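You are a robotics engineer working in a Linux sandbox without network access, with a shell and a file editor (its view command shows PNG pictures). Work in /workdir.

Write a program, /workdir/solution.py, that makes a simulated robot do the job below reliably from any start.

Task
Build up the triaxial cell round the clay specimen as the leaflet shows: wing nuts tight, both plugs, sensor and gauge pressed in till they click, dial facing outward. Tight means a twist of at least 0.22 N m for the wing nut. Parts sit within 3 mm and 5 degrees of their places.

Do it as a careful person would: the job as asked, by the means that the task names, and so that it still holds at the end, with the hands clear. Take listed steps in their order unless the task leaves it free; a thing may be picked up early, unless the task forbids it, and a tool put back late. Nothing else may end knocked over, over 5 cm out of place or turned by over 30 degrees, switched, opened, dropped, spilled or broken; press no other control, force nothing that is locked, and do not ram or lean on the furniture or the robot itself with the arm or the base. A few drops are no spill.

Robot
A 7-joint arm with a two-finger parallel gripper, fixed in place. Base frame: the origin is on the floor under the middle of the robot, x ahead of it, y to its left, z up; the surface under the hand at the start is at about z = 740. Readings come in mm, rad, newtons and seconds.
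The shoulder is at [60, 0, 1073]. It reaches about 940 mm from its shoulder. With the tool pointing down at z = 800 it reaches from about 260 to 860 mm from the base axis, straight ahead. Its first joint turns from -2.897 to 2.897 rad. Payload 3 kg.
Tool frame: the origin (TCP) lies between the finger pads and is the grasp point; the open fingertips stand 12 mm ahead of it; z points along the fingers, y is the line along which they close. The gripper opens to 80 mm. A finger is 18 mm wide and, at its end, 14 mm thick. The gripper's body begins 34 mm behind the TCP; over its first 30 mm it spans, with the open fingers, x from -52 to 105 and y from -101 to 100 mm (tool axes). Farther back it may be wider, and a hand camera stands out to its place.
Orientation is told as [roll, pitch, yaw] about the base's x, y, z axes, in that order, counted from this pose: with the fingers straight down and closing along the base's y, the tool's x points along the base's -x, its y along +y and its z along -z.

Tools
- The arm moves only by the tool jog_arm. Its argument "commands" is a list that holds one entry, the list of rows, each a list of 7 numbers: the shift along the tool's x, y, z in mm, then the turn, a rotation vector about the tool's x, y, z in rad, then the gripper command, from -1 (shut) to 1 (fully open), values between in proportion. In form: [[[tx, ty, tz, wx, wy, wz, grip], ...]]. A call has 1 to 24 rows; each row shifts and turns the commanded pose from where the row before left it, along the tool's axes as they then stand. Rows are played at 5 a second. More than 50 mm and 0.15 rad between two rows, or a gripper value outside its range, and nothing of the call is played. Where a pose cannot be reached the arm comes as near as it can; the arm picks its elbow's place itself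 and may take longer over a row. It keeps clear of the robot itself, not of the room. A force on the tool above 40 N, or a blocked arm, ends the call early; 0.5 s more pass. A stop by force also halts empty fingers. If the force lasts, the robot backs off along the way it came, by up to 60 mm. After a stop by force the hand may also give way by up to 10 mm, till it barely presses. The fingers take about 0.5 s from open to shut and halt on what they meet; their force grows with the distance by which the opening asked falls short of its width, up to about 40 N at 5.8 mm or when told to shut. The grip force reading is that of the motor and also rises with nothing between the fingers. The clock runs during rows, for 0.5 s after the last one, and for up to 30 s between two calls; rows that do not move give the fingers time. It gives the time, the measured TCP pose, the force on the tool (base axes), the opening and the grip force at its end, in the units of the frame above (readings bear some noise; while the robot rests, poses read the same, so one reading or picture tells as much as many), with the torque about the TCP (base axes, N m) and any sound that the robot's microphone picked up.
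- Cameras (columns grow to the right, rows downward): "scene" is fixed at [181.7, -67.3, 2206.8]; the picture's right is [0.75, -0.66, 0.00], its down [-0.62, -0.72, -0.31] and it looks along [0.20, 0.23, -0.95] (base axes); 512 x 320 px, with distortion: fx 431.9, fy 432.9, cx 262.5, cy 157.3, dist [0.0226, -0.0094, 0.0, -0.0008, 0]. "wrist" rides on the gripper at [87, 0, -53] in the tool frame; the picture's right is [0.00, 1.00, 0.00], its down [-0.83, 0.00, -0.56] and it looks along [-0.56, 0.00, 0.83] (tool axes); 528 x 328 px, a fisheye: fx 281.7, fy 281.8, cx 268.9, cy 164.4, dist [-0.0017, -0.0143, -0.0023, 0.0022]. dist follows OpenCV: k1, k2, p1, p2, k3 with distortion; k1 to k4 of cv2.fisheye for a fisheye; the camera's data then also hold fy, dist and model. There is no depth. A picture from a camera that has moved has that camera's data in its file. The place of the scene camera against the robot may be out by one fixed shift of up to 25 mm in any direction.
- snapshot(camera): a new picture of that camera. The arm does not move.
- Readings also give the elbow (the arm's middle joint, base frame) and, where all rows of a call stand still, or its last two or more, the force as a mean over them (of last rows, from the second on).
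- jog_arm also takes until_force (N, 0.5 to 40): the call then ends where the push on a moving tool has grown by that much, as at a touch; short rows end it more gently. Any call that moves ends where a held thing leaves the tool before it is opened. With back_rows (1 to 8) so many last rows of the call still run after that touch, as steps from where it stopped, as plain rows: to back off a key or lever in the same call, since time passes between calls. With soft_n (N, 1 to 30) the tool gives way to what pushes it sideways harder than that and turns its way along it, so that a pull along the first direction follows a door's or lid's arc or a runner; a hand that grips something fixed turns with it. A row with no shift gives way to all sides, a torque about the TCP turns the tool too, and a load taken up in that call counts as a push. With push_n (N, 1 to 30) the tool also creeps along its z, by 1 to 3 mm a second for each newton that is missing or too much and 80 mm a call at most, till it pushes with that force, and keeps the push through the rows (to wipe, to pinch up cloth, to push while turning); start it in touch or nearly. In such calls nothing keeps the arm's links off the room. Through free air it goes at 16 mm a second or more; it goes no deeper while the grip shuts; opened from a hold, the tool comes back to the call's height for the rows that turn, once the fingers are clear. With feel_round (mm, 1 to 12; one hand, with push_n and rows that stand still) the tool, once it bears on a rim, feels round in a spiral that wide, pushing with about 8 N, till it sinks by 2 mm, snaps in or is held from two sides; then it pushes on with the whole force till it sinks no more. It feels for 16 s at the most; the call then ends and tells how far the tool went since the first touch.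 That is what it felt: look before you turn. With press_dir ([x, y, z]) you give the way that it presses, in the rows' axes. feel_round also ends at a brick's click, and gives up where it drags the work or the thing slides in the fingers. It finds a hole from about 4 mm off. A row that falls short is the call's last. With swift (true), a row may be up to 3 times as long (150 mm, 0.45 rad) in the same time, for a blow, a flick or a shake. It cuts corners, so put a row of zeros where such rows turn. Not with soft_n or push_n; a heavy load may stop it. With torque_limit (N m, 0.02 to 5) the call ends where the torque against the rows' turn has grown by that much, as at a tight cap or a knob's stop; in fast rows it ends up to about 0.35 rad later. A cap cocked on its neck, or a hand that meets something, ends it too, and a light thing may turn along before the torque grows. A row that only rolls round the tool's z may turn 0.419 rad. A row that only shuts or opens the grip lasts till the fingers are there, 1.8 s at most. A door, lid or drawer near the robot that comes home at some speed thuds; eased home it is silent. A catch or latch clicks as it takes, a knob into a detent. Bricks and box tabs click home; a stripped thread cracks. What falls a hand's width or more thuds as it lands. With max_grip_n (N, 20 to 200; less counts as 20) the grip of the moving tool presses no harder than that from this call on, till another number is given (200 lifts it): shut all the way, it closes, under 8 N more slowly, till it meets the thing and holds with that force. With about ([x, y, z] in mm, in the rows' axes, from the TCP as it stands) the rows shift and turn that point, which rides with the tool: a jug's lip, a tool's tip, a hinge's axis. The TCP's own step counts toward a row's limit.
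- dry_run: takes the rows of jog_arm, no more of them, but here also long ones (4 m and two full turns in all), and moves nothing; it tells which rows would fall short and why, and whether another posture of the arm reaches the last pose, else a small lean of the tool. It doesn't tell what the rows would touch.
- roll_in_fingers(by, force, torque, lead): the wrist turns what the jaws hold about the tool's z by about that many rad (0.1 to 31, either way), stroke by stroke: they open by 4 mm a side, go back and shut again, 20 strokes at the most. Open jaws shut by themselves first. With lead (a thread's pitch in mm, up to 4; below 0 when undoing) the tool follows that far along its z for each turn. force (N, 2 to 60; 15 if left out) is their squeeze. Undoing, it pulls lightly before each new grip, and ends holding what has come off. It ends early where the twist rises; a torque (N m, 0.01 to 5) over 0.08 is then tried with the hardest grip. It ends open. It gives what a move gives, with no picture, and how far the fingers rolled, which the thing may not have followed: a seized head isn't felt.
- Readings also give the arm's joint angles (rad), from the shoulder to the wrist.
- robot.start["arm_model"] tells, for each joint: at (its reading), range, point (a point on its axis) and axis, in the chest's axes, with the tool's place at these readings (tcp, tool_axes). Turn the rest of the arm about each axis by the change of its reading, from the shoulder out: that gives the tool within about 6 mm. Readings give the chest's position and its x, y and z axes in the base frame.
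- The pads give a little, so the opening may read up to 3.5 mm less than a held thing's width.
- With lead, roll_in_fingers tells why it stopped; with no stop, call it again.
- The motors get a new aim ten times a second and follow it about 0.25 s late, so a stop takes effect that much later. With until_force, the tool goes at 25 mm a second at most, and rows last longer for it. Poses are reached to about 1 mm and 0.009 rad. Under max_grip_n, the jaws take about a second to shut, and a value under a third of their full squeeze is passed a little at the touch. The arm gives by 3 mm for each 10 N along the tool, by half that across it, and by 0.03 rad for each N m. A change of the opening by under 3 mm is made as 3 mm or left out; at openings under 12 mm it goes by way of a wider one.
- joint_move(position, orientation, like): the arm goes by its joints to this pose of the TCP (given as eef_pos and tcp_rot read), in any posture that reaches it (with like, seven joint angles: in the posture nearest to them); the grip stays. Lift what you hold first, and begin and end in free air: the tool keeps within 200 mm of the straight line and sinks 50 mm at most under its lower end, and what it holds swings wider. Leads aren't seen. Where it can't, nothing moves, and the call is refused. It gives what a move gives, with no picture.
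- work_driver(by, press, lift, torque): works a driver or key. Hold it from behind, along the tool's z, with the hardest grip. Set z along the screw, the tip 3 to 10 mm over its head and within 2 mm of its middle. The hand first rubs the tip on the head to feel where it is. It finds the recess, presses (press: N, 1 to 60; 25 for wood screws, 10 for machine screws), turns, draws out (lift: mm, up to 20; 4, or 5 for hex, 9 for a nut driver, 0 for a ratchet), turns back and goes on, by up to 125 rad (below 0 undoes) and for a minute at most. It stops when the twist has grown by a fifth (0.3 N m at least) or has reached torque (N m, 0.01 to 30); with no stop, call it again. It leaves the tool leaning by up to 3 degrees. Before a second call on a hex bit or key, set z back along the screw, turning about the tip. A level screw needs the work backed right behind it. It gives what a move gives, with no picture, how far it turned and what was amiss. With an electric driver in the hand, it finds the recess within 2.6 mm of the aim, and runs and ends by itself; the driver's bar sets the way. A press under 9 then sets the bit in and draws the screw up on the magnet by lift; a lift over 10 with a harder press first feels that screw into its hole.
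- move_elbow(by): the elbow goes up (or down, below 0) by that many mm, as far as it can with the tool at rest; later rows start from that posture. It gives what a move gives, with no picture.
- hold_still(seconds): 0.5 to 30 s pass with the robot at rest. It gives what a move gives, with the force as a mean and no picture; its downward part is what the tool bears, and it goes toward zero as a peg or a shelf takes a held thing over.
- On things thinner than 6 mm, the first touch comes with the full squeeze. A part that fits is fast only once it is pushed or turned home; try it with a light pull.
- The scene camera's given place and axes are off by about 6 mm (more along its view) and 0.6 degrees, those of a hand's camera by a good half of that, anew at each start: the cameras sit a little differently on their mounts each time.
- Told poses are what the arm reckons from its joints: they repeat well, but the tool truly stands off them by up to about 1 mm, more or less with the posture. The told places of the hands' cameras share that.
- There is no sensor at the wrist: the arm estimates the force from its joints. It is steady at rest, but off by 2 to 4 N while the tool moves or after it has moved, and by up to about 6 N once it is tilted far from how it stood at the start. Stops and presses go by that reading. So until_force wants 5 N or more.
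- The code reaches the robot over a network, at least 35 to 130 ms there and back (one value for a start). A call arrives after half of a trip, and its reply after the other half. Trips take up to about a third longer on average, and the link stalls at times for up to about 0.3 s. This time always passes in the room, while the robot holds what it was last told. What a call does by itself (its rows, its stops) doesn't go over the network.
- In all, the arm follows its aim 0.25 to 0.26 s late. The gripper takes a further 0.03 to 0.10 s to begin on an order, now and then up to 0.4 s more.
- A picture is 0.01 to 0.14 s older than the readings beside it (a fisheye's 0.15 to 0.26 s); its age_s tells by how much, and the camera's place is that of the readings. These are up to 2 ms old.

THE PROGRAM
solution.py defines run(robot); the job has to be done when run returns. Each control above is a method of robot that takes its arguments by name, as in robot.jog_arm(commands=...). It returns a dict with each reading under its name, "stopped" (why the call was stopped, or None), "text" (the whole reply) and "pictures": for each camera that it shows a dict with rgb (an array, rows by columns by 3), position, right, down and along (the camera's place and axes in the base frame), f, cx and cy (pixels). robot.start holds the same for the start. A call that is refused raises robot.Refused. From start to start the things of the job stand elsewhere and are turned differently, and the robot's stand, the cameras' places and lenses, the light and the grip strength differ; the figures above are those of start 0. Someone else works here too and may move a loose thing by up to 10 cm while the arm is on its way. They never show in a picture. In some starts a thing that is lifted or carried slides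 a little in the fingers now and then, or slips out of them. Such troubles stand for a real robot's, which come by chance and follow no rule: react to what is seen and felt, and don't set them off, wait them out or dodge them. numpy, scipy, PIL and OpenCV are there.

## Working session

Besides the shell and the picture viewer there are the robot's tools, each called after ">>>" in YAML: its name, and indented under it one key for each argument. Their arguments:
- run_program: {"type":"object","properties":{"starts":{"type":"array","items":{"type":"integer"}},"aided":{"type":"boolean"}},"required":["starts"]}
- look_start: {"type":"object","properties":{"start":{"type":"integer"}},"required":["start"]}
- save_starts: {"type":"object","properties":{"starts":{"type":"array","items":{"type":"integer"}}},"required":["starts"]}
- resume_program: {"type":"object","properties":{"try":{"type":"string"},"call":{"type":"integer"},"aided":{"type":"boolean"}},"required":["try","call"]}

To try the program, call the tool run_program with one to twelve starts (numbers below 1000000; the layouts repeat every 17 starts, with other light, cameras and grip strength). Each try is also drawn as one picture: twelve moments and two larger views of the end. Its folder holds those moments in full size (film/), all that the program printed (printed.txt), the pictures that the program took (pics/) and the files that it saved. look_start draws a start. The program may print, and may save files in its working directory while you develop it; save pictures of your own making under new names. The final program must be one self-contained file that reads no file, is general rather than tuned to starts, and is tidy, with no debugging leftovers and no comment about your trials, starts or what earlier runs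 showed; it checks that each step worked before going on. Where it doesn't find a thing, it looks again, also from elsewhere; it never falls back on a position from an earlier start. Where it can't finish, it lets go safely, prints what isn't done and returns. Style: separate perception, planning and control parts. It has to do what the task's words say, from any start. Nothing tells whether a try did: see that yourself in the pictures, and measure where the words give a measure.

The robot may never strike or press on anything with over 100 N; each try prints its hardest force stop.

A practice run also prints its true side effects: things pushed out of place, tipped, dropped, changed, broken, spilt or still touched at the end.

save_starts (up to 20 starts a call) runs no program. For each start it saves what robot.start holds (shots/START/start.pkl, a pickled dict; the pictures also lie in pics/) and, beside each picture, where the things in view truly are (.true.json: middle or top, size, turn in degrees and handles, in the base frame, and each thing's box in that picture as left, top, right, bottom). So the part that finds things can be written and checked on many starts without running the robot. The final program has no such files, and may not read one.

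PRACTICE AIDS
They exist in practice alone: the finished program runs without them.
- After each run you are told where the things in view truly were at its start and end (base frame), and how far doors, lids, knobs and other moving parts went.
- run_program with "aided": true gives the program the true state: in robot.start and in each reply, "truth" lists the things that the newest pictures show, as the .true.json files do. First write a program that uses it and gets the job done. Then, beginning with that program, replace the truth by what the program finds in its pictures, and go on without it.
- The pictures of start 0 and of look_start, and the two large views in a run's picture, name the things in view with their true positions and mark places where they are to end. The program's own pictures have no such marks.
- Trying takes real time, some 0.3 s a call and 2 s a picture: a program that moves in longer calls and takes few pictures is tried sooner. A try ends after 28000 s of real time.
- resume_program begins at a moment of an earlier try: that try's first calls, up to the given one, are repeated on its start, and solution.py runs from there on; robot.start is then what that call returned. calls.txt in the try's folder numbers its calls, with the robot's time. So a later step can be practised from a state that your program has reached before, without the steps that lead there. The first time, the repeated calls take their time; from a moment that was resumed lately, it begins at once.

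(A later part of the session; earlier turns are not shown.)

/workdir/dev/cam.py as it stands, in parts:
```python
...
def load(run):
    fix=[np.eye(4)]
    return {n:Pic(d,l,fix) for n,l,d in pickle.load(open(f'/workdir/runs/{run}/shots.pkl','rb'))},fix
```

```bash
cd /workdir; cat src/s34_search.py src/s36_bench.py; cat dev/lib.py dev/v9.py dev/both.sh dev/v12.py
```

```text
# ============================================================================
# Perception, 3: finding things
# ============================================================================

def lying(axis_height, roll=0.0):
    return shift(z=axis_height) @ ON_ITS_BACK @ turn_z(roll)


class Rest:
    """A way in which a kind of thing rests, and its look from above at the height where it shows best."""

    def __init__(self, kind, pose, level, headings=1, turns=1, cell=2.4):
        self.kind, self.level, self.cell = kind, level, cell
        self.headings = np.arange(headings) * 2 * math.pi / headings
        self.turns = np.arange(turns) * 2 * math.pi / turns if turns >= headings else np.linspace(-1, 1, turns) * math.pi / headings
        eye = apply(inverse(pose), (0.1, 0.2, 5000))
        (points, tangents), (spots, paints) = SHAPES[kind].outline(eye), SHAPES[kind].coat(eye)
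        points, tangents, spots = apply(pose, points), tangents @ pose[:3, :3].T, apply(pose, spots)
        near = (np.abs(points[:, 2] - level) < 5 * cell) & (np.abs(tangents[:, 2]) < 0.9)
        anchor = (points[near].min(0) + points[near].max(0)) * (0.5, 0.5, 0)
        self.pose, self.points = frame(-anchor) @ pose, points[near] - anchor
        self.normals = unit(np.cross(tangents[near], UP))
        near = np.abs(spots[:, 2] - level) < 5 * cell
        self.spots = {paint: spots[near & (paints == paint)] - anchor for paint in sorted(set(paints[near]))}
        self.size = float(np.hypot(*self.points[:, :2].T).max())

    def kernel(self, points, weights):
        half = int(self.size / self.cell) + 2
        kernel = np.zeros((2 * half + 1, 2 * half + 1), np.float32)
        cells = np.clip(np.rint(points[:, :2] / self.cell).astype(int) + half, 0, 2 * half)
        np.add.at(kernel, (cells[:, 1], cells[:, 0]), weights)
        return kernel

    def merit(self, plan, yaw):
        """For each cell of the plan, how well the thing would fit there with this heading."""
        spin = turn_z(yaw)
        points, ways = apply(spin, self.points), doubled(apply(spin, self.normals)) / len(self.points)
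        layers = [(plan.edges[k], self.kernel(points, ways[:, k])) for k in (0, 1)]
        layers += [(plan.busy, self.kernel(points, 0.3 / len(points)))] * (self.kind == "nut")
        total = sum(len(spots) ** 0.25 for spots in self.spots.values())
        layers += [(plan.painted(paint), self.kernel(apply(spin, spots), 0.5 * len(spots) ** -0.75 / total))
                   for paint, spots in self.spots.items()]
        return sum(cv2.filter2D(layer, -1, kernel, borderType=cv2.BORDER_CONSTANT) for layer, kernel in layers)

    def candidates(self, plan, centre, reach, count):
        """The thing at its likeliest places on the plan."""
        allowed, things = plan.seen & (np.linalg.norm(plan.places - centre[:2], axis=-1) < reach), []
        allowed &= np.linalg.norm(plan.places, axis=-1) > 270
        places, merits = plan.places[allowed], np.array([self.merit(plan, yaw)[allowed] for yaw in self.headings])
        best = merits.max(0)
        least = max(0.03, 0.3 * best.max(initial=0))
        while len(things) < count and best.max(initial=0) > least:
            k = best.argmax()
            things.append(Thing(self.kind, shift(*places[k], TABLE_Z) @ turn_z(self.headings[merits[:, k].argmax()]) @ self.pose))
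            best[np.linalg.norm(places - places[k], axis=1) < self.size + 4] = -1
        return things


LEVEL = np.eye(4)
WORK_AREA = (-100, -1000), (1150, 1000)
RESTS = [Rest("base", LEVEL, 22, 60, 5, 4.5), Rest("leaflet", LEVEL, 6, 72, 7, 7.0), Rest("head", LEVEL, 22, 7, 48, 4.5),
         Rest("tray", LEVEL, 6, 48, 5, 4.5), Rest("rack", LEVEL, 22, 60, 5, 4.5),
         Rest("ring", shift(z=RAIL_TOP), 22), Rest("ring", LEVEL, 6), Rest("disc", shift(z=RAIL_TOP), 22), Rest("disc", LEVEL, 6),
         Rest("wall", LEVEL, WALL_HEIGHT), Rest("wall", LEVEL, 0), Rest("specimen", LEVEL, 75), Rest("cap", LEVEL, 22),
         Rest("gauge", lying(11), 22, 12, 30), Rest("gauge", lying(11, math.pi), 22, 12, 30), Rest("holder", LEVEL, 12),
         Rest("sensor", lying(11), 12, 7, 24), Rest("red plug", lying(9.5), 12, 3, 18), Rest("vent plug", lying(8), 12, 3, 18),
         Rest("nut", lying(9.5), 12, 16, 24), Rest("ram", LEVEL, 75)]


class Plan:
    """Pictures laid together as a view from above, which is true for whatever lies at one height."""

    def __init__(self, pictures, known, window, level, cell):
        self.corner, self.cell = np.array(window[0], float), cell
        columns, rows = 8 * np.ceil(np.subtract(window[1], window[0]) / (8 * cell)).astype(int)
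        coarse = np.mgrid[-4.5:rows + 8:8, -4.5:columns + 8:8][::-1].transpose(1, 2, 0) * cell + self.corner
        coarse = np.dstack([coarse, np.full(coarse.shape[:2], TABLE_Z + level)])
        sums = np.zeros((rows, columns, 7), np.float32)
        for picture in pictures:
            sight, pixels = picture.eye - coarse, picture.project(coarse)
            worth = np.maximum(sight[..., 2], 0) ** 4 / (sight ** 2).sum(-1) ** 3 * 300 ** 2
            left, top, wide, high = cv2.boundingRect((picture.shows(pixels) & (worth > 0.03)).astype(np.uint8))
            if not wide:
                continue
            left, top, right, bottom = max(left - 2, 0), max(top - 2, 0), left + wide + 2, top + high + 2
            spread = np.dstack([pixels, worth])[top:bottom, left:right].astype(np.float32)
            x, y, worth = cv2.split(cv2.resize(spread, None, fx=8, fy=8)[8:-8, 8:-8])
            worth *= cv2.remap(uncovered(picture, known, level), x, y, cv2.INTER_NEAREST)
            tones, standout = (cv2.remap(image, x, y, cv2.INTER_LINEAR, borderMode=cv2.BORDER_REPLICATE)
                               for image in (picture.tones, picture.standout))
            layers = cv2.merge([edge_field(tones, picture.floor * 1.2), tones, standout, np.ones_like(worth)])
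            sums[8 * top:8 * top + len(x), 8 * left:8 * left + x.shape[1]] += layers * worth[..., None]
        self.seen = sums[..., 6] > 0.03
        self.places = np.mgrid[:rows, :columns][::-1].transpose(1, 2, 0) * cell + self.corner
        means = sums / np.maximum(sums[..., 6:], 0.03)
        self.edges = cv2.split(cv2.GaussianBlur(means[..., :2], (0, 0), 0.6))
        self.busy = cv2.magnitude(*self.edges)
        self.tints, self.paints = pictures[0].camera.tints(means[..., 2:5], means[..., 5]), {}

    def painted(self, paint):
        if paint not in self.paints:
            self.paints[paint] = (likeness(self.tints, paint) * self.seen).astype(np.float32)
        return self.paints[paint]


def uncovered(picture, things, level):
    """Which pixels show neither the hand nor one of these things, where it would hide what lies at this level."""
    covered = np.zeros_like(picture.free)
    for thing in things:
        for lump in thing.shape.lumps:
            points = apply(thing.pose, lump)
            seen = apply(inverse(picture.pose), points[points[:, 2] > TABLE_Z + level - 30])
            seen = seen[seen[:, 2] > 0.2 * np.linalg.norm(seen, axis=1)]
            if len(seen) > 2:
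                pixels = np.rint(picture.camera.pixels(seen)).astype(np.int32)
                cv2.fillConvexPoly(covered, cv2.convexHull(pixels), 1)
    return picture.free & (1 - cv2.dilate(covered, np.ones((5, 5), np.uint8)))


def overlap(a, b):
    """How deep two things would reach into each other."""
    if np.linalg.norm(a.middle - b.middle) > a.shape.size + b.shape.size:
        return 0.0
    small, large = sorted((a, b), key=lambda thing: thing.shape.size)
    return -float(large.shape.distance(apply(inverse(large.pose) @ small.pose, small.shape.skin)).min())


def window_round(centre, reach):
    return np.maximum(centre[:2] - reach, WORK_AREA[0]), np.minimum(centre[:2] + reach, WORK_AREA[1])


def search_ball(pictures, known, centre, reach):
    """The polished ball has no outline to speak of. It shows as a small glint with nothing round it."""
    found, cell = [], 0.7 if reach < 50 else 1.5
    plan = Plan(pictures, known, window_round(centre, reach + 25), 9.7, cell)
    glint = plan.painted("steel") * np.clip(plan.tints[..., 1] / 0.1 + 1.5, 0, 1)
    core, halo = (disk(radius / cell).astype(np.float32) for radius in (4.6, 13))
    halo -= np.pad(disk(9 / cell), (len(halo) - len(disk(9 / cell))) // 2)
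    merit = (cv2.filter2D(glint, -1, core / core.sum()) - 1.5 * cv2.filter2D(glint + plan.busy, -1, halo / halo.sum()))
    merit = merit * cv2.filter2D(plan.seen.astype(np.float32), -1, halo / halo.sum())
    merit[np.linalg.norm(plan.places - centre[:2], axis=-1) > reach] = 0
    while len(found) < 3 and merit.max() > 0.05:
        near = np.linalg.norm(plan.places - plan.places[np.unravel_index(merit.argmax(), merit.shape)], axis=-1)
        place = np.average(plan.places[near < 6], axis=0, weights=np.maximum(merit[near < 6] - 0.7 * merit.max(), 0))
        found.append((float(merit.max()), Thing("ball", shift(*place, TABLE_Z + 7))))
        merit[near < 20] = 0
    return found


def search(kinds, pictures, known, centre, reach):
    """Everything within reach of the centre that may be of one of these kinds, with its merit, the likeliest first."""
    if kinds == ["ball"]:
        return search_ball(pictures, known, centre, reach)
    plans, found = {}, []
    window = window_round(centre, reach + max(SHAPES[kind].size for kind in kinds))
    for rest in RESTS:
        if rest.kind in kinds:
            key = rest.level, rest.cell
            plan = plans[key] = plans.get(key) or Plan(pictures, known, window, *key)
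            for rough in rest.candidates(plan, centre, reach, 2 + 2 * kinds.count(rest.kind) + 4 * (len(rest.turns) < 9)):
                views = best_views(rough, pictures)
                if not views:
                    continue
                span = 4 + min(0.8 * rest.size, 18) * (len(rest.turns) > 1)
                for thing in comb(rough, views[:3], known, rest.turns, span, 0.5 + 0.55 * rest.cell, 1 + len(rest.turns) // 12):
                    if len(rest.turns) > 1:
                        thing = comb(thing, views[:3], known, np.diff(rest.turns[:2]) * np.linspace(-0.7, 0.7, 5), 3, 1)[0]
                    settle(thing, views, known, reaches=(rest.cell + 0.6, 2, 1.5))
                    if all(overlap(thing, other) < 4 for other in known):
                        found.append((Evidence(thing, views, known).merit, thing))
    return sorted(found, key=lambda pair: -pair[0])
# ============================================================================
# Perception, 4: what is believed to be on the bench
# ============================================================================

# Things are looked for in rounds, plain ones first, so that they are not taken for the faint ones.
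ROUNDS = [["base"], ["leaflet", "head", "rack", "ring", "tray"],
          ["disc", "disc", "specimen", "cap", "gauge", "sensor", "red plug", "vent plug", "holder"],
          ["wall", "nut", "nut", "nut", "nut"], ["ram"], ["ball"]]
LEAST_MERIT = {"leaflet": 0.5, "wall": 0.04, "ram": 0.08, "nut": 0.08}
FURNISHINGS = ("base", "leaflet", "rack", "tray")


def turn_to_vent(head, pictures):
    """The head looks the same after a quarter turn, but for its vent. Turns it so that the vent lies on a dark spot."""
    def darkness(pose):
        points = np.r_[VENT_PLACE, HEAD_TOP] + np.vstack([1.2 * circle(8), 5.5 * circle(8)])
        depths = []
        for picture in pictures:
            pixels = picture.project(apply(pose, points))
            if picture.shows(pixels).all() and not head.shape.hides(points, apply(inverse(pose), picture.eye)).any():
                spot, round_it = sample(picture.tones, pixels)[:, 2].reshape(2, -1)
                depths.append(np.sort(round_it)[1] - spot.mean())
        return max(depths, default=0.1)
    head.pose = max((head.pose @ turn_z(k * math.pi / 2) for k in range(4)), key=darkness)


class Bench:
    """The things found so far, and the ways in which new pictures correct them."""

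    def __init__(self, camera):
        self.camera, self.things = camera, []

    def all(self, kind):
        return [thing for thing in self.things if thing.kind == kind]

    def one(self, kind):
        return next(iter(self.all(kind)), None)

    def besides(self, thing):
        return [other for other in self.things if other is not thing]

    def missing(self):
        kinds = sum(ROUNDS, [])
        for thing in self.things:
            kinds.remove(thing.kind)
        return kinds

    def find(self, kinds, pictures, centre, reach):
        """Looks for things of these kinds round the centre, and takes in those that are found."""
        for round_ in ROUNDS:
            wanted = [kind for kind in kinds if kind in round_]
            if not wanted:
                continue
            known = [thing for thing in self.things if thing.kind != "tray" or not {"disc", "ring"} & set(wanted)]
            for merit, thing in search(wanted, pictures, known, centre, reach):
                if (thing.kind in wanted and merit > LEAST_MERIT.get(thing.kind, 0.12)
                        and all(overlap(thing, other) < 4 for other in self.things)):
                    if thing.kind == "head":
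                        turn_to_vent(thing, best_views(thing, pictures))
                    if thing.kind in ("nut", "gauge"):
                        thing.pose = tilted(thing, best_views(thing, pictures), self.things).pose
                    wanted.remove(thing.kind)
                    self.things.append(thing)

    def calibrate_by_fingers(self, pictures):
        align_fingers(self.camera, pictures)
        calibrate(self.camera, pictures, [], [])

    def calibrate_by_base(self, finger_pictures, pictures):
        """Takes the bench's grey from round the base, and refines the camera's seat with the base's many edges."""
        base = self.one("base")
        spots = np.vstack([base.pose[:3, 3] + radius * circle(60) for radius in (160, 220)])
        greys = [sample(p.rgb, p.project(spots))[p.shows(p.project(spots))] for p in pictures]
        self.camera.grey = np.median(np.vstack(greys), axis=0).astype(np.float32)
        calibrate(self.camera, finger_pictures, [(base, best_views(base, pictures, 6))], self.things)

    def calibrate_by_all(self, finger_pictures, pictures):
        plain = [thing for thing in self.things if thing.kind in ("base", "head", "rack", "ring", "disc", "cap", "holder")]
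        calibrate(self.camera, finger_pictures, [(t, best_views(t, pictures, 5)) for t in plain], self.things, (2.5, 2, 1.5))
import glob,pickle,sys,time,os
for f in sorted(glob.glob('/workdir/src/s*.py')): exec(compile(open(f).read(),f,'exec'))
sys.path.insert(0,'/workdir/dev')
from sheet import sheet
np.set_printoptions(precision=2,suppress=True,linewidth=170)
def survey_of(n):
    shots,truth,start=pickle.load(open(glob.glob(f'/workdir/runs/*_start{n}/survey.pkl')[0],'rb'))
    cam=Camera(start['pictures']['wrist'],pose_of(start))
    return cam,{k:Picture(cam,d['rgb'],pose_of(l),l['width']) for k,l,d in shots},truth,start
NAMES={'cell base':'base','red sealing ring':'ring','porous disc':'disc','clay specimen':'specimen','brass loading cap':'cap','steel ball':'ball','clear cell wall':'wall','blue cell head':'head','loading ram':'ram','wing nut':'nut','yellow vent plug':'vent plug','blue pressure sensor':'sensor','pressure gauge':'gauge','red blanking plug':'red plug','ball holder':'holder','ribbed parts board':'tray'}
def true_things(truth):
    out=[]
    for t in truth:
        k=NAMES.get(t['name'])
        if k is None: continue
        c=np.array(t['centre']); y=math.radians(t['yaw']); sh=SHAPES[k]
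        if t['tilt']>45: R=turn_z(y if k in('nut','gauge') else y-math.pi/2)@turn_x(math.pi/2)
        else: R=turn_z(y)
        T=frame(c)@R@frame(-sh.middle)
        if any(o.kind==k and np.linalg.norm(o.middle-c)<5 for o in out): continue
        out.append(Thing(k,T))
    return out
STARTS=[n for n in range(51,68) if n!=64]
def crop(p,things,centre,half=30,scale=4,others=(),gain=1.3):
    c=p.project(np.array(centre)[None])[0]; M=np.array([[scale,0,scale*(half-c[0])],[0,scale,scale*(half-c[1])]])
    im=cv2.warpAffine(np.clip(p.rgb[:,:,::-1]*gain,0,255).astype(np.uint8),M,(int(2*half*scale),)*2,flags=cv2.INTER_CUBIC)
    for t in things:
        o=Outline(p,t,others)
        for u,v in o.pixels@M[:,:2].T+M[:,2]: cv2.circle(im,(int(round(u)),int(round(v))),0,(0,255,0),-1)
    return im
def label(im,s): cv2.putText(im,s,(3,12),0,0.42,(0,255,255),1); return im
def tour_of(n):
    d=pickle.load(open(sorted(glob.glob(f'/workdir/runs/*_start{n}/tour.pkl'))[-1],'rb'))
    cam=Camera(d['start']['pictures']['wrist'],pose_of(d['start'])); cam.mount,cam.grey=d['mount'],d['grey']
    b=Bench(cam); b.things=[Thing(*x) for x in d['things']]
    return b,[Picture(cam,*x) for x in d['pictures']],[Picture(cam,*x) for x in d['fingers']],d['start']
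def truth_of(n):
    if n==64:
        L=[('cell base',397,402,837,-46),('red sealing ring',159,434,759,0),('porous disc',33,480,760,0),('porous disc',74,538,760,0),('clay specimen',645,231,778,0),('brass loading cap',215,289,750,0),('steel ball',327,153,747,0),('clear cell wall',272,554,812,0),('blue cell head',175,784,763,-82),('loading ram',486,299,778,0),('wing nut',609,279,749,-92),('wing nut',453,90,749,-3),('wing nut',527,107,749,-14),('wing nut',609,-49,749,-88),('yellow vent plug',361,119,748,-42),('blue pressure sensor',563,36,751,164),('pressure gauge',725,66,751,5)]
        return true_things([dict(name=a,centre=(x,y,z),yaw=w,tilt=90*any(k in a for k in('nut','plug','sensor','gauge'))) for a,x,y,z,w in L])
    return true_things(pickle.load(open(glob.glob(f'/workdir/runs/*_start{n}/survey.pkl')[0],'rb'))[1])
def miss(t,T):
    c=[o for o in T if o.kind==t.kind]
    if not c: return None
    o=min(c,key=lambda o:np.linalg.norm((o.middle-t.middle)[:2]))
    ang=gap(o.pose,t.pose)[1] if t.kind in('head','base') else angle_between(o.pose[:3,2],t.pose[:3,2])
    return np.linalg.norm((o.middle-t.middle)[:2]),math.degrees(ang)
exec(open('/workdir/dev/lib.py').read())
_search=search; LOG=[]
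def search(*a):
    r=_search(*a); LOG.extend(r); return r
for n in map(int,sys.argv[1:]):
    b,P,F,start=tour_of(n); T=truth_of(n); t0=time.time(); LOG.clear()
    b.things=[t for t in b.things if t.kind in FURNISHINGS]
    b.find(b.missing(),P,b.one('base').pose[:3,3],700)
    out=[]; said=set()
    for e,t in LOG:
        m=miss(t,T)
        if t in b.things:
            if t.kind in('ring','disc','cap','holder','specimen','head') and (m is None or m[0]<2 and m[1]<3) and e>0.5: continue
            roll=math.degrees(math.acos(min(1,abs(t.pose[2,1])))) if t.kind in('nut','gauge') else 0
            out.append(f'{t.kind[:4]} {e*100:.0f}'+('' if m is None or (m[0]<2.5 and m[1]<6) else f'[X {m[0]:.0f}mm {m[1]:.0f}d]')+(f'~{roll:.0f}' if roll>1 else '')+(f'/{m[0]:.1f}' if t.kind=='ball' and m else ''))
        elif all(overlap(t,o)<4 for o in b.things if o.kind!='gauge' or t.kind!='gauge') and t.kind not in said and t.kind!='head' and e>0.5*min([v for v,o in LOG if o in b.things and o.kind==t.kind]+[1]): out.append(f'({t.kind[:4]} {e*100:.0f})'); said.add(t.kind)
    print(n,round(time.time()-t0),b.missing() or '',' '.join(out))
    pickle.dump([(t.kind,t.pose) for t in b.things],open(f'/workdir/dev/found{n}.pkl','wb'))
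export OMP_NUM_THREADS=1 OPENBLAS_NUM_THREADS=1; (python3 $1 51 52 53 54 55 56 57 58 64 > dev/o1.txt 2>&1 &  python3 $1 59 60 61 62 63 65 66 67 > dev/o2.txt 2>&1; wait); cat dev/o1.txt dev/o2.txt
exec(open('/workdir/dev/lib.py').read())
ims=[]
for n in (52,54,57,65,59,53):
    b,P,F,start=tour_of(n); T=truth_of(n); K=[Thing(*x) for x in pickle.load(open(f'/workdir/dev/found{n}.pkl','rb'))]; K=[k for k in K if k.kind!='ball']
    m0=b.camera.mount.copy(); b.calibrate_by_all(F,P); print(n,twist_between(np.eye(4),inverse(m0)@b.camera.mount)*[1,1,1,1e3,1e3,1e3])
    f=search_ball(P,K,K[0].pose[:3,3],700); tb=[t for t in T if t.kind=='ball'][0]
    for e,t in [(-1,tb)]+f[:2]:
        p=best_views(t,P)[0]; h=30/p.grain(t.middle); ims.append(label(crop(p,[],t.middle,half=h,scale=60.01/h),f'{n} {e:.2f} {p.grain(t.middle):.2f}')[:120,:120])
        pl=Plan(P,K,window_round(t.middle,30),9.7,1.5); g=np.dstack([pl.busy,pl.painted('steel'),~pl.seen*0.5]); ims.append(cv2.resize((np.clip(g,0,1)*255).astype(np.uint8),(120,120)))
    while len(ims)%6: ims.append(ims[0]*0)
cv2.imwrite('dev/a.png',np.vstack([np.hstack(ims[i:i+12]) for i in range(0,len(ims),12)]))
```

```bash
cd /workdir; cat src/s40_arm.py src/s42_route.py src/s60_control.py src/s62_scout.py; cat dev/e11.py dev/x.py
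```

```text
# ============================================================================
# Planning, 1: the arm's kinematics and the room it needs
# ============================================================================

EASY_POSTURE = np.array([0.0, 0.15, 0.0, 2.05, 0.0, 0.95, 0.0])


def stacked(places, axes):
    poses = np.tile(np.eye(4), (len(places), 1, 1))
    poses[:, :3, 3], poses[:, :3, :3] = places, axes
    return poses


def lifted(poses, heights):
    return stacked(poses[:, :3, 3] + np.outer(heights, UP), poses[:, :3, :3])


class Kinematics:
    """Forward and inverse kinematics, for many joint sets at once, from the model that the robot tells."""

    def __init__(self, start):
        model = start["arm_model"]
        self.low, self.high = np.array(model["range"]).T
        points = np.array(model["point"] + [model["tcp"]]) + start["chest position"]
        axes, tool = unit(model["axis"]), np.array(model["tool_axes"]).T
        for k, angle in enumerate(model["at"]):
            back = turn(-angle * axes[k])[:3, :3]
            points[k + 1:] = (points[k + 1:] - points[k]) @ back.T + points[k]
            axes[k + 1:], tool = axes[k + 1:] @ back.T, back @ tool
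        self.shoulder, self.steps, self.axes = points[0], np.diff(points, axis=0), axes
        self.tool = Rotation.from_matrix(tool).as_matrix()
        self.spins = [np.cross(np.eye(3), axis) for axis in axes]

    def links(self, q):
        """For each joint its place and the axes of the link after it, and the place of the TCP."""
        place, axes = np.tile(self.shoulder, (len(q), 1)), np.eye(3)
        places, frames = [], []
        for k, spin in enumerate(self.spins):
            sin, cos = np.sin(q[:, k])[:, None, None], np.cos(q[:, k])[:, None, None]
            axes = axes @ (np.eye(3) + sin * spin + (1 - cos) * (spin @ spin))
            places.append(place)
            frames.append(axes)
            place = place + axes @ self.steps[k]
        return places, frames, place

    def forward(self, q):
        _, frames, tcp = self.links(np.atleast_2d(q))
        return stacked(tcp, frames[-1] @ self.tool)

    def wrist_frames(self, q):
        """The frames of the forearm and of the wrist, both at the sixth joint."""
        places, frames, _ = self.links(q)
        return [stacked(places[5], frames[k]) for k in (4, 5)]

    def azimuth(self, place):
        return heading(np.asarray(place) - self.shoulder)

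    def radius(self, place):
        return float(np.linalg.norm((np.asarray(place) - self.shoulder)[:2]))

    def around(self, azimuth, radius, z):
        return np.r_[self.shoulder[:2] + radius * np.array([math.cos(azimuth), math.sin(azimuth)]), z]

    def first_guesses(self, poses):
        wrist = poses[:, :3, 3] - 200 * poses[:, :3, 2] - self.shoulder
        q = np.tile(EASY_POSTURE, (len(poses), 1))
        q[:, 0] = np.arctan2(wrist[:, 1], wrist[:, 0])
        yaw = np.arctan2(-poses[:, 1, 0] - poses[:, 0, 1], poses[:, 1, 1] - poses[:, 0, 0])
        middle = (self.low[6] + self.high[6]) / 2
        q[:, 6] = np.clip(middle + wrap(q[:, 0] - yaw - middle), self.low[6] + 0.1, self.high[6] - 0.1)
        return q

    def reach(self, poses):
        """Joint angles with the elbow up, and how much room is left: below 0 the pose is out of reach."""
        poses = np.asarray(poses)
        guesses = self.first_guesses(poses)
        q, room = guesses.copy(), np.full(len(poses), -1.0)
        near = np.linalg.norm(poses[:, :3, 3] - 207 * poses[:, :3, 2] - self.shoulder, axis=1) < 810
        for twist in (0.0, -1.4, 1.4):
            open_ = np.flatnonzero(near & (room < 0.15))
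            if len(open_):
                found, left = self.solve(poses[open_], guesses[open_] + twist * np.array([0, 0, 0, 0, 1, 0, -0.8]))
                better = left > room[open_]
                q[open_[better]], room[open_[better]] = found[better], left[better]
        return q, room

    def solve(self, poses, seeds, rounds=30):
        poses = np.asarray(poses)
        q = np.array(np.broadcast_to(seeds, (len(poses), 7)), float)
        for step in range(rounds):
            places, frames, tcp = self.links(q)
            twist = Rotation.from_matrix(poses[:, :3, :3] @ np.swapaxes(frames[-1] @ self.tool, 1, 2)).as_rotvec()
            miss = np.c_[(poses[:, :3, 3] - tcp) / 400, twist]
            axes = np.stack([axes @ axis for axes, axis in zip(frames, self.axes)], 1)
            J = np.swapaxes(np.concatenate([np.cross(axes, tcp[:, None] - np.stack(places, 1)) / 400, axes], 2), 1, 2)
            wish = np.clip(self.low + 0.3 - q, 0, None) - np.clip(q - self.high + 0.3, 0, None)
            wish[:, 2] -= 0.3 * q[:, 2]
            wish *= step < rounds - 6
            pull = np.linalg.solve(J @ np.swapaxes(J, 1, 2) + 1e-3 * np.eye(6), miss[..., None] - J @ wish[..., None])
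            move = wish + (np.swapaxes(J, 1, 2) @ pull)[..., 0]
            q = np.clip(q + move / np.maximum(1, np.abs(move).max(1, keepdims=True) / 0.4), self.low, self.high)
        room = np.minimum(np.minimum(q - self.low, self.high - q).min(1) - 0.04, q[:, 3] - 0.6)
        return q, np.where(np.abs(miss).max(1) < 2e-3, room, -1.0)


class Space:
    """The bench as a map of heights, one cell a millimetre. Where the hand has room, it can also rise freely."""

    MARGINS = (1, 2, 4, 7, 12, 20)
    EXTREMES = np.array([(110.0, 0, -70), (0, 104, -60), (0, -104, -60), (0, 0, 0), (-53, 0, -70), (0, 0, -200)])

    def __init__(self, kinematics, things, headroom):
        """On its way the hand stays over the headroom, in case something is not where it is thought to be."""
        self.kinematics, self.headroom = kinematics, headroom
        points = np.vstack([apply(thing.pose, thing.shape.skin) for thing in things] + [[(500, 0, TABLE_Z)]])
        self.corner = np.floor(points[:, :2].min(0)) - 30
        cells = np.rint(points[:, :2] - self.corner).astype(int)
        heights = np.zeros(cells.max(0) + 30, np.float32)
        np.maximum.at(heights, (cells[:, 0], cells[:, 1]), (points[:, 2] - TABLE_Z).astype(np.float32))
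        heights = cv2.morphologyEx(heights, cv2.MORPH_CLOSE, np.ones((5, 5), np.uint8))
        self.maps, grown = {}, 0
        for margin in self.MARGINS:
            self.maps[margin] = heights = cv2.dilate(heights, disk(margin - grown))
            grown = margin

    def lack(self, poses, points, margin, least=0.0):
        """How far each pose must rise for its points to stand over everything within the margin of them."""
        heights, lacks = self.maps[margin], []
        for chunk in np.array_split(np.asarray(poses, np.float32).reshape(-1, 4, 4), 1 + len(poses) // 100):
            x, y, z = np.swapaxes(chunk[:, :3, :3] @ points.T.astype(np.float32) + chunk[:, :3, 3:], 0, 1)
            rows = np.clip(x - np.float32(self.corner[0] - 0.5), 0, heights.shape[0] - 1).astype(np.intp)
            columns = np.clip(y - np.float32(self.corner[1] - 0.5), 0, heights.shape[1] - 1).astype(np.intp)
            lacks.append((np.maximum(heights[rows, columns], least) - z).max(1, initial=-np.inf) + TABLE_Z)
        return np.concatenate(lacks)

    def arm_lack(self, q):
        forearm, wrist = self.kinematics.wrist_frames(q)
        return np.maximum(self.lack(forearm, FOREARM_POINTS, 20), self.lack(wrist, WRIST_POINTS, 12))

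    def crowds_robot(self, poses):
        offsets = (poses[:, :2, :3] @ self.EXTREMES.T + poses[:, :2, 3:]) - self.kinematics.shoulder[:2, None]
        return np.linalg.norm(offsets, axis=1).min(1) < 190

    def grade(self, poses, fingers):
        """From 0, where the hand would touch something, to 4, where it has ample room."""
        grades, left = np.zeros(len(poses), int), np.flatnonzero(~self.crowds_robot(poses))
        for grade, (near, far) in enumerate(((1, 4), (2, 4), (4, 7), (7, 12)), 1):
            left = left[self.lack(poses[left], fingers, near) < 0.0]
            left = left[self.lack(poses[left], HAND_POINTS, far) < -1.5 * grade]
            grades[left] = grade
        return grades

    def cruise_lack(self, poses, carried):
        """How far the poses must rise for the hand to travel safely. The points of fingers and load are carried."""
        return np.maximum(0, self.lack(poses, np.vstack([HAND_POINTS, carried]), 20, self.headroom) + 15)
# ============================================================================
# Planning, 2: ways through the air, and places to look from
# ============================================================================

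def upper_hull(values):
    """The least concave run of values that nowhere lies under these."""
    corners = [0]
    while corners[-1] < len(values) - 1:
        last = corners[-1]
        slopes = (values[last + 1:] - values[last]) / np.arange(1, len(values) - last)
        corners.append(last + 1 + int(slopes.argmax()))
    return np.interp(np.arange(len(values)), corners, values[corners])


def routes(space, joints, start, goal, carried):
    """Ways from the start up, over everything on the bench and down to the goal: the most direct one first."""
    kinematics = space.kinematics
    ends = [q[0] for q, room in (kinematics.reach([goal]), kinematics.solve([goal], joints, 40)) if room[0] > -0.5]
    for end, pull in itertools.product(ends, (0.0, 0.4, 0.8)):
        count = 3 + int(max(np.abs(end - joints).max() / 0.07, gap(start, goal)[0] / 15) + 20 * pull)
        shares = np.linspace(0, 1, count)[:, None]
        q = joints + shares * (end - joints)
        q[:, 1:6] += pull * np.sin(math.pi * shares) * (EASY_POSTURE[1:6] - q[:, 1:6])
        poses = kinematics.forward(q)
        poses[0], poses[-1] = start, goal
        heights = upper_hull(poses[:, 2, 3] + np.maximum(space.cruise_lack(poses, carried), space.arm_lack(q) + 20))
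        poses = lifted(poses, heights - poses[:, 2, 3])
        if kinematics.solve(poses, q)[1].min() > -0.2 and not space.crowds_robot(poses[2:-2]).any():
            yield [*poses, goal]


def ring_of_views(kinematics, azimuths, radius, lean):
    """High views that sweep over the bench, clear of anything that may stand on it."""
    return [tool_pose(kinematics.around(azimuth, radius, TABLE_Z + 290), azimuth, lean)
            for azimuth in azimuths if abs(azimuth) < math.radians(101)]


def close_view(space, spot, side=0.0):
    """A low view down on the spot, or None. The camera is on the robot's side of it, or that much to one side."""
    kinematics = space.kinematics
    azimuth, radius = kinematics.azimuth(spot), kinematics.radius(spot)
    place = kinematics.around(azimuth, np.clip(radius, 330, 760), spot[2] + 110)
    lean = float(np.clip((radius - 730) / 350, 0, 0.5))
    swings = np.array([0, -0.5, 0.5, -1.0, 1.0])
    poses = np.array([tool_pose(place, azimuth, lean) @ turn_z(side + swing) for swing in swings])
    rises = space.cruise_lack(poses, finger_points(80))
    poses = lifted(poses, rises)
    fine = (kinematics.reach(poses)[1] > 0.05) & ~space.crowds_robot(poses)
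    return poses[np.where(fine, rises + 25 * np.abs(swings), np.inf).argmin()] if fine.any() else None


def tour(spots, start, apart=85.0):
    """A few places such that each spot is near one of them, in an order that makes a short way."""
    spots, stops = np.array(spots), []
    while len(spots):
        near = np.linalg.norm(spots[:, None, :2] - spots[:, :2], axis=2) < apart
        group = near[near.sum(1).argmax()]
        stops.append(spots[group].mean(0))
        spots = spots[~group]
    ordered = [start]
    while stops:
        ordered.append(stops.pop(int(np.argmin([np.linalg.norm(stop - ordered[-1]) for stop in stops]))))
    return ordered[1:]
# ============================================================================
# Control, 1: moving the hand and working the fingers
# ============================================================================

class Trouble(Exception):
    """A step did not go as meant."""


class Unreachable(Trouble):
    """The arm cannot get to a pose."""


class Arm:
    """Turns wishes about the tool's pose into calls on the robot, and keeps the last reading."""

    def __init__(self, robot):
        self.robot, self.reading = robot, robot.start
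        self.aim, self.opening, self.heard = self.pose, 80.0, ""

    @property
    def pose(self):
        return pose_of(self.reading)

    @property
    def joints(self):
        return np.array(self.reading["joint angles"])

    @property
    def width(self):
        return self.reading["width"]

    def call(self, name, **arguments):
        self.reading = getattr(self.robot, name)(**arguments)
        self.heard += self.reading["text"]
        return self.reading

    def rows(self, steps):
        return [[*map(float, step[:3, 3]), *map(float, turn_vector(step)), self.opening / 40 - 1] for step in steps]

    def can_follow(self, poses):
        """Asks the robot whether it would reach all these poses, one after the other."""
        poses = [self.aim, poses[0], *poses[1:-2:1 + len(poses) // 20], *poses[-2:]]
        try:
            reply = self.robot.dry_run(commands=[self.rows(inverse(a) @ b for a, b in zip(poses, poses[1:]))])
        except self.robot.Refused:
            return False
        return "would fall short" not in reply

    def take_posture(self, pose, joints):
        try:
            self.call("joint_move", position=pose[:3, 3].tolist(), orientation=orientation_of(pose).tolist(),
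                      like=joints.tolist())
        except self.robot.Refused as refusal:
            raise Unreachable("the arm has no posture for that pose") from refusal
        self.aim = self.pose

    def jog(self, steps, **options):
        """Plays relative steps, each a frame in the tool's axes. Tells whether something stopped them."""
        rows, stopped = self.rows(steps), False
        for first in range(0, len(rows), 24):
            reading = self.call("jog_arm", commands=[rows[first:first + 24]], **options)
            stopped = bool(reading["stopped"]) or "out of reach" in reading["text"]
            if stopped:
                break
        self._track(functools.reduce(np.matmul, steps, self.aim), stopped)
        return stopped

    def _track(self, end, stopped):
        """Reckons where the commanded pose lies now. The readings scatter about it, so they only draw it along."""
        measured = self.pose
        if stopped:
            way = unit(end[:3, 3] - self.aim[:3, 3])
            end = frame(self.aim[:3, 3] + way * (way @ (measured[:3, 3] - self.aim[:3, 3])), end[:3, :3])
        distance, angle = gap(end, measured)
        self.aim = frame(between(end, measured, 1.0 if distance > 1.5 else 0.2)[:3, 3],
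                         between(end, measured, 1.0 if angle > 0.012 else 0.1)[:3, :3])

    def follow(self, goals, pace=45.0, **options):
        """Goes through the poses in straight lines, gently at both ends. Tells whether something stopped it."""
        corners = [self.aim] + list(goals)
        lengths = [max(distance, 330 * angle, 1e-3) for distance, angle in map(gap, corners, corners[1:])]
        marks = np.cumsum([0] + lengths)
        done, stride, poses = 0.0, min(pace, 8.0), corners[:1]
        while done < marks[-1] - 1e-6:
            left = marks[-1] - done
            stride = min(pace, 1.6 * stride, max(6.0, 0.6 * left))
            done = min(marks[-1], done + stride)
            k = min(len(lengths), int(np.searchsorted(marks, done - 1e-9))) - 1
            poses.append(between(corners[k], corners[k + 1], (done - marks[k]) / lengths[k]))
        return self.jog([inverse(a) @ b for a, b in zip(poses, poses[1:])], **options)

    def move(self, *goals, pace=45.0):
        """A move through free air, which must arrive."""
        stopped = self.follow(goals, pace)
        distance, angle = gap(self.pose, goals[-1])
        if stopped or distance > 8 or angle > 0.05:
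            raise Trouble("the arm did not arrive")

    def feel(self, goal, force=5.0, pace=3.0):
        """Goes toward the goal till the tool meets something. Tells whether it did."""
        return self.follow([goal], pace, until_force=force)

    def rest(self, seconds=0.5):
        return self.call("hold_still", seconds=seconds)

    def set_fingers(self, opening, force=200.0):
        self.opening = float(np.clip(opening, 0, 80))
        self.jog([np.eye(4)] * 3, max_grip_n=force)
        return self.width
# ============================================================================
# Control, 2: travelling over the bench and looking at it
# ============================================================================

class Scout:
    """Takes the hand from place to place, takes pictures and keeps the belief about the bench up to date."""

    def __init__(self, robot):
        self.arm, self.kinematics = Arm(robot), Kinematics(robot.start)
        self.bench = Bench(Camera(robot.start["pictures"]["wrist"], self.arm.pose))
        self.held, self.grasp = None, np.eye(4)

    def space(self, without=None):
        """The room round the hand. The less is known of the bench, the higher the hand keeps."""
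        missing = self.bench.missing()
        headroom = max([80.0] + [float(np.ptp(SHAPES[kind].skin[:, 2])) for kind in missing])
        return Space(self.kinematics, [t for t in self.bench.things if t not in (self.held, without)], headroom)

    def carried(self):
        load = [apply(inverse(self.grasp), self.held.shape.skin)] if self.held else []
        return np.vstack([finger_points(self.arm.width)] + load)

    def travel(self, goal):
        """Goes to the goal by a way that the arm says it can follow, if need be from an easier posture."""
        space = self.space()
        for fresh in (False, True):
            if fresh:
                self.ease(space, goal)
            for route in routes(space, self.arm.joints, self.arm.aim, goal, self.carried()):
                if self.arm.can_follow(route):
                    return self.arm.move(*route)
        raise Unreachable("there is no way there")

    def ease(self, space, goal):
        """Goes high over the bench and takes up the posture there that suits the goal."""
        azimuth = self.kinematics.azimuth(self.arm.aim[:3, 3])
        place = self.kinematics.around(azimuth, 480, TABLE_Z + 500)
        self.arm.follow([raised(self.arm.aim, space.cruise_lack([self.arm.aim], self.carried())[0])])
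        self.arm.follow([raised(self.arm.aim, place[2] - self.arm.aim[2, 3] - 150), frame(place, self.arm.aim[:3, :3])])
        if self.arm.pose[2, 3] < place[2] - 60:
            raise Trouble("the arm cannot rise")
        high = frame(place) @ turn_z(azimuth - self.kinematics.azimuth(goal[:3, 3])) @ frame(axes=goal[:3, :3])
        self.arm.take_posture(high, self.kinematics.reach([high])[0][0])

    def look(self):
        self.arm.rest()
        rgb = self.arm.robot.snapshot(camera="wrist")["pictures"]["wrist"]["rgb"]
        load = Thing(self.held.kind, self.arm.pose @ inverse(self.grasp)) if self.held else None
        return Picture(self.bench.camera, rgb, self.arm.pose, self.arm.width, load)

    def look_from(self, views):
        """Pictures from those of the views that the arm can get to."""
        pictures = []
        for view in views:
            with contextlib.suppress(Unreachable):
                self.travel(view)
                pictures.append(self.look())
        return pictures

    def look_at(self, spots, side=0.0):
        space = self.space()
        views = [close_view(space, stop, side) for stop in tour(spots, self.arm.aim[:3, 3])]
        return self.look_from([view for view in views if view is not None])

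    def survey(self):
        """Calibrates the camera and finds all things: first from high up, then from close by."""
        bench, kinematics = self.bench, self.kinematics
        pictures = self.look_from(ring_of_views(kinematics, np.radians(range(90, 9, -20)), 380, -0.2))
        fingers = pictures[-1:]
        for opening in (50, 22):
            self.arm.set_fingers(opening)
            fingers.append(self.look())
        self.arm.set_fingers(80)
        bench.calibrate_by_fingers(fingers)
        pictures += self.look_from(ring_of_views(kinematics, np.radians(range(-10, -71, -20)), 380, -0.2))
        bench.find(["base"], pictures, kinematics.shoulder, 850)
        middle = kinematics.azimuth(bench.one("base").middle) if bench.things else 0.0
        sweep = np.radians(range(-53, 60, 15) if bench.things else range(-90, 91, 15))
        pictures += self.look_from(ring_of_views(kinematics, middle + sweep, 590, 0.0))
        bench.things.clear()
        bench.find(["base"], pictures, kinematics.shoulder, 850)
        if not bench.things:
            raise Trouble("the cell's base is nowhere to be seen")
        bench.calibrate_by_base(fingers, pictures)
        centre = bench.one("base").pose[:3, 3]
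        bench.find(bench.missing(), pictures, centre, 700)
        small = [thing for thing in bench.things if thing.kind not in FURNISHINGS]
        spots = [np.r_[thing.middle[:2], TABLE_Z] for thing in small]
        pictures += self.look_at(spots)
        return fingers, pictures
import pickle,time
def run(robot):
    s=Scout(robot); t0=time.process_time()
    a=s.arm
    F,P=s.survey()
    print('cpu',time.process_time()-t0,len(P),s.bench.missing(),a.joints)
    pack=lambda p:(p.rgb,p.tool,p.opening)
    pickle.dump(dict(start={k:v for k,v in robot.start.items() if k!='truth'},fingers=[pack(p) for p in F],pictures=[pack(p) for p in P],mount=s.bench.camera.mount,grey=s.bench.camera.grey,things=[(t.kind,t.pose) for t in s.bench.things]),open('tour.pkl','wb'))
import pickle
np.set_printoptions(suppress=True)
def show(tag,a):
    r=a.reading
    print(tag,np.round(r['eef_pos'],1),np.round(np.array(r['tcp_rot'])*1000),'F',r['force'],'M',r['moment'],'w',r['width'],r['gripper_force'],(r['stopped'] or '')[:30],[l for l in r['text'].split('\n') if not l.startswith(('time_s','eef','tcp_','force','moment','width','gripper_f','joint','elbow','chest','mean f','stopped in'))])
def snap(a,name):
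    a.rest(); p=a.robot.snapshot(camera='wrist')['pictures']['wrist']
    cv2.imwrite(name+'.png',p['rgb'][:,:,::-1]); pickle.dump((a.reading,p),open(name+'.pkl','wb'))
def at(p,z,yaw): return tool_pose((p[0],p[1],z),yaw)
def over(a,T,h):
    P=a.pose; a.move(frame((P[0,3],P[1,3],h),P[:3,:3])); a.move(frame((T[0,3],T[1,3],h),T[:3,:3]))
```

View /workdir/start0/pics/000_scene.png

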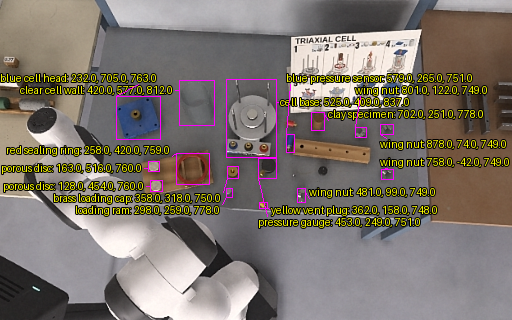

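```bash
cd /workdir; ls runs; ls runs/012_start0 runs/012_start0/film; ls dev/*.png | head -30; cat runs/014*/printed.txt | head -40
```

```text
002_start1
003_start0
004_start0
005_start4
007_start0
007_start17
007_start34
008_start0
009_start0
010_start0
011_start0
012_start0
013_start0
014_start0
015_start0
016_start0
017_start36
018_start51
018_start52
018_start53
018_start54
018_start55
018_start56
018_start57
018_start58
018_start59
019_start60
019_start61
019_start62
019_start63
019_start64
019_start65
019_start66
019_start67
020_start64
021_start64
022_start64
023_start51
024_start51
024_start59
025_start52
025_start53
025_start54
025_start55
025_start56
025_start57
025_start58
025_start60
026_start61
026_start62
026_start63
026_start64
026_start65
026_start66
026_start67
runs/012_start0:
calls.txt
film
film.png
free.pkl
free.png
h0_0.02.pkl
h0_0.02.png
h0_0.035.pkl
h0_0.035.png
h0_0.pkl
h0_0.png
h2.2_0.pkl
h2.2_0.png
held.pkl
held.png
over.pkl
over.png
pics
printed.txt
solution.py

runs/012_start0/film:
00_227s.png
01_227s.png
02_240s.png
03_240s.png
04_253s.png
05_253s.png
06_267s.png
07_267s.png
08_282s.png
09_282s.png
10_284s.png
11_284s.png
dev/a.png
dev/b.png
dev/c.png
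dev/m_a.png
dev/m_b.png
dev/z.png
free [540.7 350.8 972.7] [  0.  -4. 700.] F [0.3, -0.8, -0.4] M [0.07, 0.05, -0.01] w 34.0 0.0  []
[('wing nut', [541.0, 351.0, 943.0], 0), ('wing nut', [878.0, 74.0, 749.0], 90), ('wing nut', [758.0, -42.0, 749.0], 90), ('wing nut', [801.0, 122.0, 749.0], 90)]
grip [540.6 351.  947.1] [  0.  -4. 700.] F [0.4, 0.9, -0.1] M [-0.07, 0.09, 0.09] w 18.0 40.3  []
roll [540.8 350.6 944.8] [    0.   -14. -1225.] F [1.3, -0.1, -0.5] M [-0.14, 0.2, 0.16] w 49.0 0.0  ['fingers rolled: 17.628', 'strokes: 7']
, -0.22, -0.69]
moment: [-0.14, 0.2, 0.16]
width: 49.0
gripper_force: 0.0
joint angles: [0.67, 0.291, -0.04, 2.023, -0.002, 0.831, 1.859]
elbow: [194.9, 103.0, 1352.1]
chest position: [0.0, 0.0, 1072.7]
chest axes: [[1.0, 0.0, 0.0], [0.0, 1.0, 0.0], [0.0, 0.0, 1.0]]
fingers rolled: 17.628
strokes: 7
[('wing nut', [541.0, 351.0, 941.0], 0, -47.0), ('wing nut', [878.0, 74.0, 749.0], 90, -13.0), ('wing nut', [758.0, -42.0, 749.0], 90, 4.0), ('wing nut', [801.0, 122.0, 749.0], 90, -176.0)]
roll [540.7 351.  942.3] [  -10.   -19. -1053.] F [0.8, 0.2, -0.8] M [-0.17, 0.02, -0.03] w 47.9 0.1  ['fingers rolled: 15.533', 'strokes: 6']
91, 0.12, -0.86]
moment: [-0.17, 0.02, -0.03]
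width: 47.9
gripper_force: 0.1
joint angles: [0.597, 0.3, 0.038, 2.018, -0.04, 0.838, 1.714]
elbow: [200.0, 99.1, 1351.1]
chest position: [0.0, 0.0, 1072.7]
chest axes: [[1.0, 0.0, 0.0], [0.0, 1.0, 0.0], [0.0, 0.0, 1.0]]
fingers rolled: 15.533
strokes: 6
[('wing nut', [541.0, 351.0, 937.0], 0, 143.0), ('wing nut', [878.0, 74.0, 749.0], 90, -13.0), ('wing nut', [758.0, -42.0, 749.0], 90, 4.0), ('wing nut', [801.0, 122.0, 749.0], 90, -176.0)]
roll [541.4 351.1 941.7] [ -9.  16. 616.] F [-0.3, -1.1, -0.5] M [0.08, -0.02, 0.06] w 47.9 0.1 the twist at the wrist rose to ['fingers rolled: 13.823', 'strokes: 7', 'stopped: the twist at the wrist rose to the torque asked for']
er_force: 0.1
joint angles: [0.379, 0.314, 0.265, 2.012, -0.12, 0.846, 0.098]
elbow: [213.0, 84.2, 1348.8]
chest position: [0.0, 0.0, 1072.7]
chest axes: [[1.0, 0.0, 0.0], [0.0, 1.0, 0.0], [0.0, 0.0, 1.0]]
fingers rolled: 13.823
strokes: 7
stopped: the twist at the wrist rose to the torque asked for
[('wing nut', [541.0, 351.0, 935.0], 0, -118.0), ('wing nut', [878.0, 74.0, 749.0], 90, -13.0), ('wing nut', [758.0, -42.0, 749.0], 90, 4.0), ('wing nut', [801.0, 122.0, 749.0], 90, -176.0)]
roll [540.9 350.8 941.8] [-14.  16. 485.] F [0.0, -0.1, -0.8] M [-0.05, -0.11, -0.02] w 27.9 0.1 the twist at the wrist rose to ['fingers rolled: 0.035', 'strokes: 2', 'stopped: the twist at the wrist rose to the torque asked for']
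er_force: 0.1
joint angles: [0.396, 0.311, 0.248, 2.014, -0.117, 0.846, 0.227]
```

```bash
cd /workdir; ls runs/003_start0 runs/004_start0 runs/005_start4; ls pics | head; ls shots/0; python3 -c "
import json;d=json.load(open([f for f in __import__('glob').glob('shots/0/**/*.true.json',recursive=True)][0]));print(json.dumps(d)[:3000])"
```

```text
runs/003_start0:
L0.png
L1.png
L2.png
L3.png
L4.png
L5.png
L6.png
L7.png
L8.png
calls.txt
film
film.png
leaf0.pkl
leaf0.png
leaf1.pkl
leaf1.png
leaf2.pkl
leaf2.png
leaf3.pkl
leaf3.png
leaf4.pkl
leaf4.png
leaf5.pkl
leaf5.png
leaf6.pkl
leaf6.png
leaf7.pkl
leaf7.png
leaf8.pkl
leaf8.png
pics
printed.txt
solution.py
v0.pkl
v0.png

runs/004_start0:
base0.pkl
base0.png
base1.pkl
base1.png
base2.pkl
base2.png
block0.pkl
block0.png
block1.pkl
block1.png
block2.pkl
block2.png
calls.txt
cap0.pkl
cap0.png
cap1.pkl
cap1.png
cap2.pkl
cap2.png
disc0.pkl
disc0.png
disc1.pkl
disc1.png
disc2.pkl
disc2.png
film
film.png
gauge0.pkl
gauge0.png
gauge1.pkl
gauge1.png
gauge2.pkl
gauge2.png
head0.pkl
head0.png
head1.pkl
head1.png
head2.pkl
head2.png
nut0.pkl
nut0.png
nut1.pkl
nut1.png
nut2.pkl
nut2.png
nut20.pkl
nut20.png
nut21.pkl
nut21.png
nut22.pkl
nut22.png
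pics
ports0.pkl
ports0.png
ports1.pkl
ports1.png
ports2.pkl
ports2.png
printed.txt
puck0.pkl
puck0.png
puck1.pkl
puck1.png
puck2.pkl
puck2.png
ram0.pkl
ram0.png
ram1.pkl
ram1.png
ram2.pkl
ram2.png
red0.pkl
red0.png
red1.pkl
red1.png
red2.pkl
red2.png
ring0.pkl
ring0.png
ring1.pkl
ring1.png
ring2.pkl
ring2.png
sensor0.pkl
sensor0.png
sensor1.pkl
sensor1.png
sensor2.pkl
sensor2.png
solution.py
tray0.pkl
tray0.png
tray1.pkl
tray1.png
tray2.pkl
tray2.png
wall0.pkl
wall0.png
wall1.pkl
wall1.png
wall2.pkl
wall2.png
yellow0.pkl
yellow0.png
yellow1.pkl
yellow1.png
yellow2.pkl
yellow2.png

runs/005_start4:
calls.txt
film
film.png
g0.pkl
g0.png
g1.pkl
g1.png
g2.pkl
g2.png
g3.pkl
g3.png
gc.pkl
gc.png
gcw.pkl
gcw.png
pics
pose0.pkl
pose1.pkl
pose2.pkl
pose3.pkl
printed.txt
solution.py
pics
start.pkl
{"time_s": 0.0, "things": [{"name": "cell base", "centre": [525.0, 409.0, 837.0], "size": [176.0, 228.0, 193.0], "yaw": -48.0, "tilt": 0, "foot_top_z": [740.0, 933.0], "box": [155, 244, 258, 373]}, {"name": "red sealing ring", "centre": [258.0, 420.0, 759.0], "size": [114.0, 114.0, 5.0], "yaw": -30.0, "tilt": 0, "foot_top_z": [757.0, 762.0], "box": [158, 173, 228, 230]}, {"name": "porous disc", "centre": [128.0, 454.0, 760.0], "size": [38.0, 38.0, 7.0], "yaw": -30.0, "tilt": 0, "foot_top_z": [757.0, 764.0], "box": [187, 117, 217, 144]}, {"name": "clay specimen", "centre": [702.0, 251.0, 778.0], "size": [38.0, 38.0, 76.0], "yaw": 102.0, "tilt": 0, "foot_top_z": [740.0, 816.0], "box": [151, 304, 177, 336]}, {"name": "porous disc", "centre": [163.0, 516.0, 760.0], "size": [38.0, 38.0, 7.0], "yaw": -30.0, "tilt": 0, "foot_top_z": [757.0, 764.0], "box": [236, 141, 264, 167]}, {"name": "brass loading cap", "centre": [358.0, 318.0, 750.0], "size": [38.0, 38.0, 20.0], "yaw": -173.0, "tilt": 0, "foot_top_z":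 [740.0, 760.0], "box": [142, 226, 165, 246]}, {"name": "clear cell wall", "centre": [420.0, 577.0, 812.0], "size": [104.0, 104.0, 145.0], "yaw": -26.0, "tilt": 0, "foot_top_z": [740.0, 885.0], "box": [257, 240, 325, 333]}, {"name": "blue cell head", "centre": [232.0, 705.0, 763.0], "size": [132.0, 132.0, 46.0], "yaw": -21.0, "tilt": 0, "foot_top_z": [740.0, 786.0], "box": [319, 141, 421, 228]}, {"name": "loading ram", "centre": [298.0, 259.0, 778.0], "size": [22.0, 22.0, 76.0], "yaw": 156.0, "tilt": 0, "foot_top_z": [740.0, 816.0], "box": [97, 205, 124, 244]}, {"name": "wing nut", "centre": [481.0, 99.0, 749.0], "size": [46.0, 19.0, 24.0], "yaw": 35.0, "tilt": 90, "foot_top_z": [740.0, 759.0], "box": [82, 254, 98, 268]}, {"name": "wing nut", "centre": [878.0, 74.0, 749.0], "size": [46.0, 19.0, 24.0], "yaw": -13.0, "tilt": 90, "foot_top_z": [740.0, 759.0], "box": [130, 322, 140, 330]}, {"name": "wing nut", "centre": [758.0, -42.0, 749.0], "size": [46.0, 19.0, 24.0], "yaw": 4.0, "tilt": 90, "foot_top_z": [740.0, 759.0]}, {"name": "wing nut", "centre": [801.0, 122.0, 749.0], "size": [46.0, 19.0, 24.0], "yaw": -176.0, "tilt": 90, "foot_top_z": [740.0, 759.0], "box": [134, 315, 145, 323]}, {"name": "yellow vent plug", "centre": [362.0, 158.0, 748.0], "size": [16.0, 16.0, 26.0], "yaw": -82.0, "tilt": 90, "foot_top_z": [740.0, 756.0], "box": [84, 226, 96, 234]}, {"name": "blue pressure sensor", "centre": [579.0, 265.0, 751.0], "size": [22.0, 22.0, 64.0], "yaw": -142.0, "tilt": 90, "foot_top_z": [740.0, 762.0], "box": [158, 288, 171, 301]}, {"name": "pressure gauge", "centre": [453.0, 249.0, 751.0], "size": [50.0, 22.0, 79.0], "yaw": 98.0, "tilt": 90, "foot_top_z": [740.0, 762.0]}]}
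```

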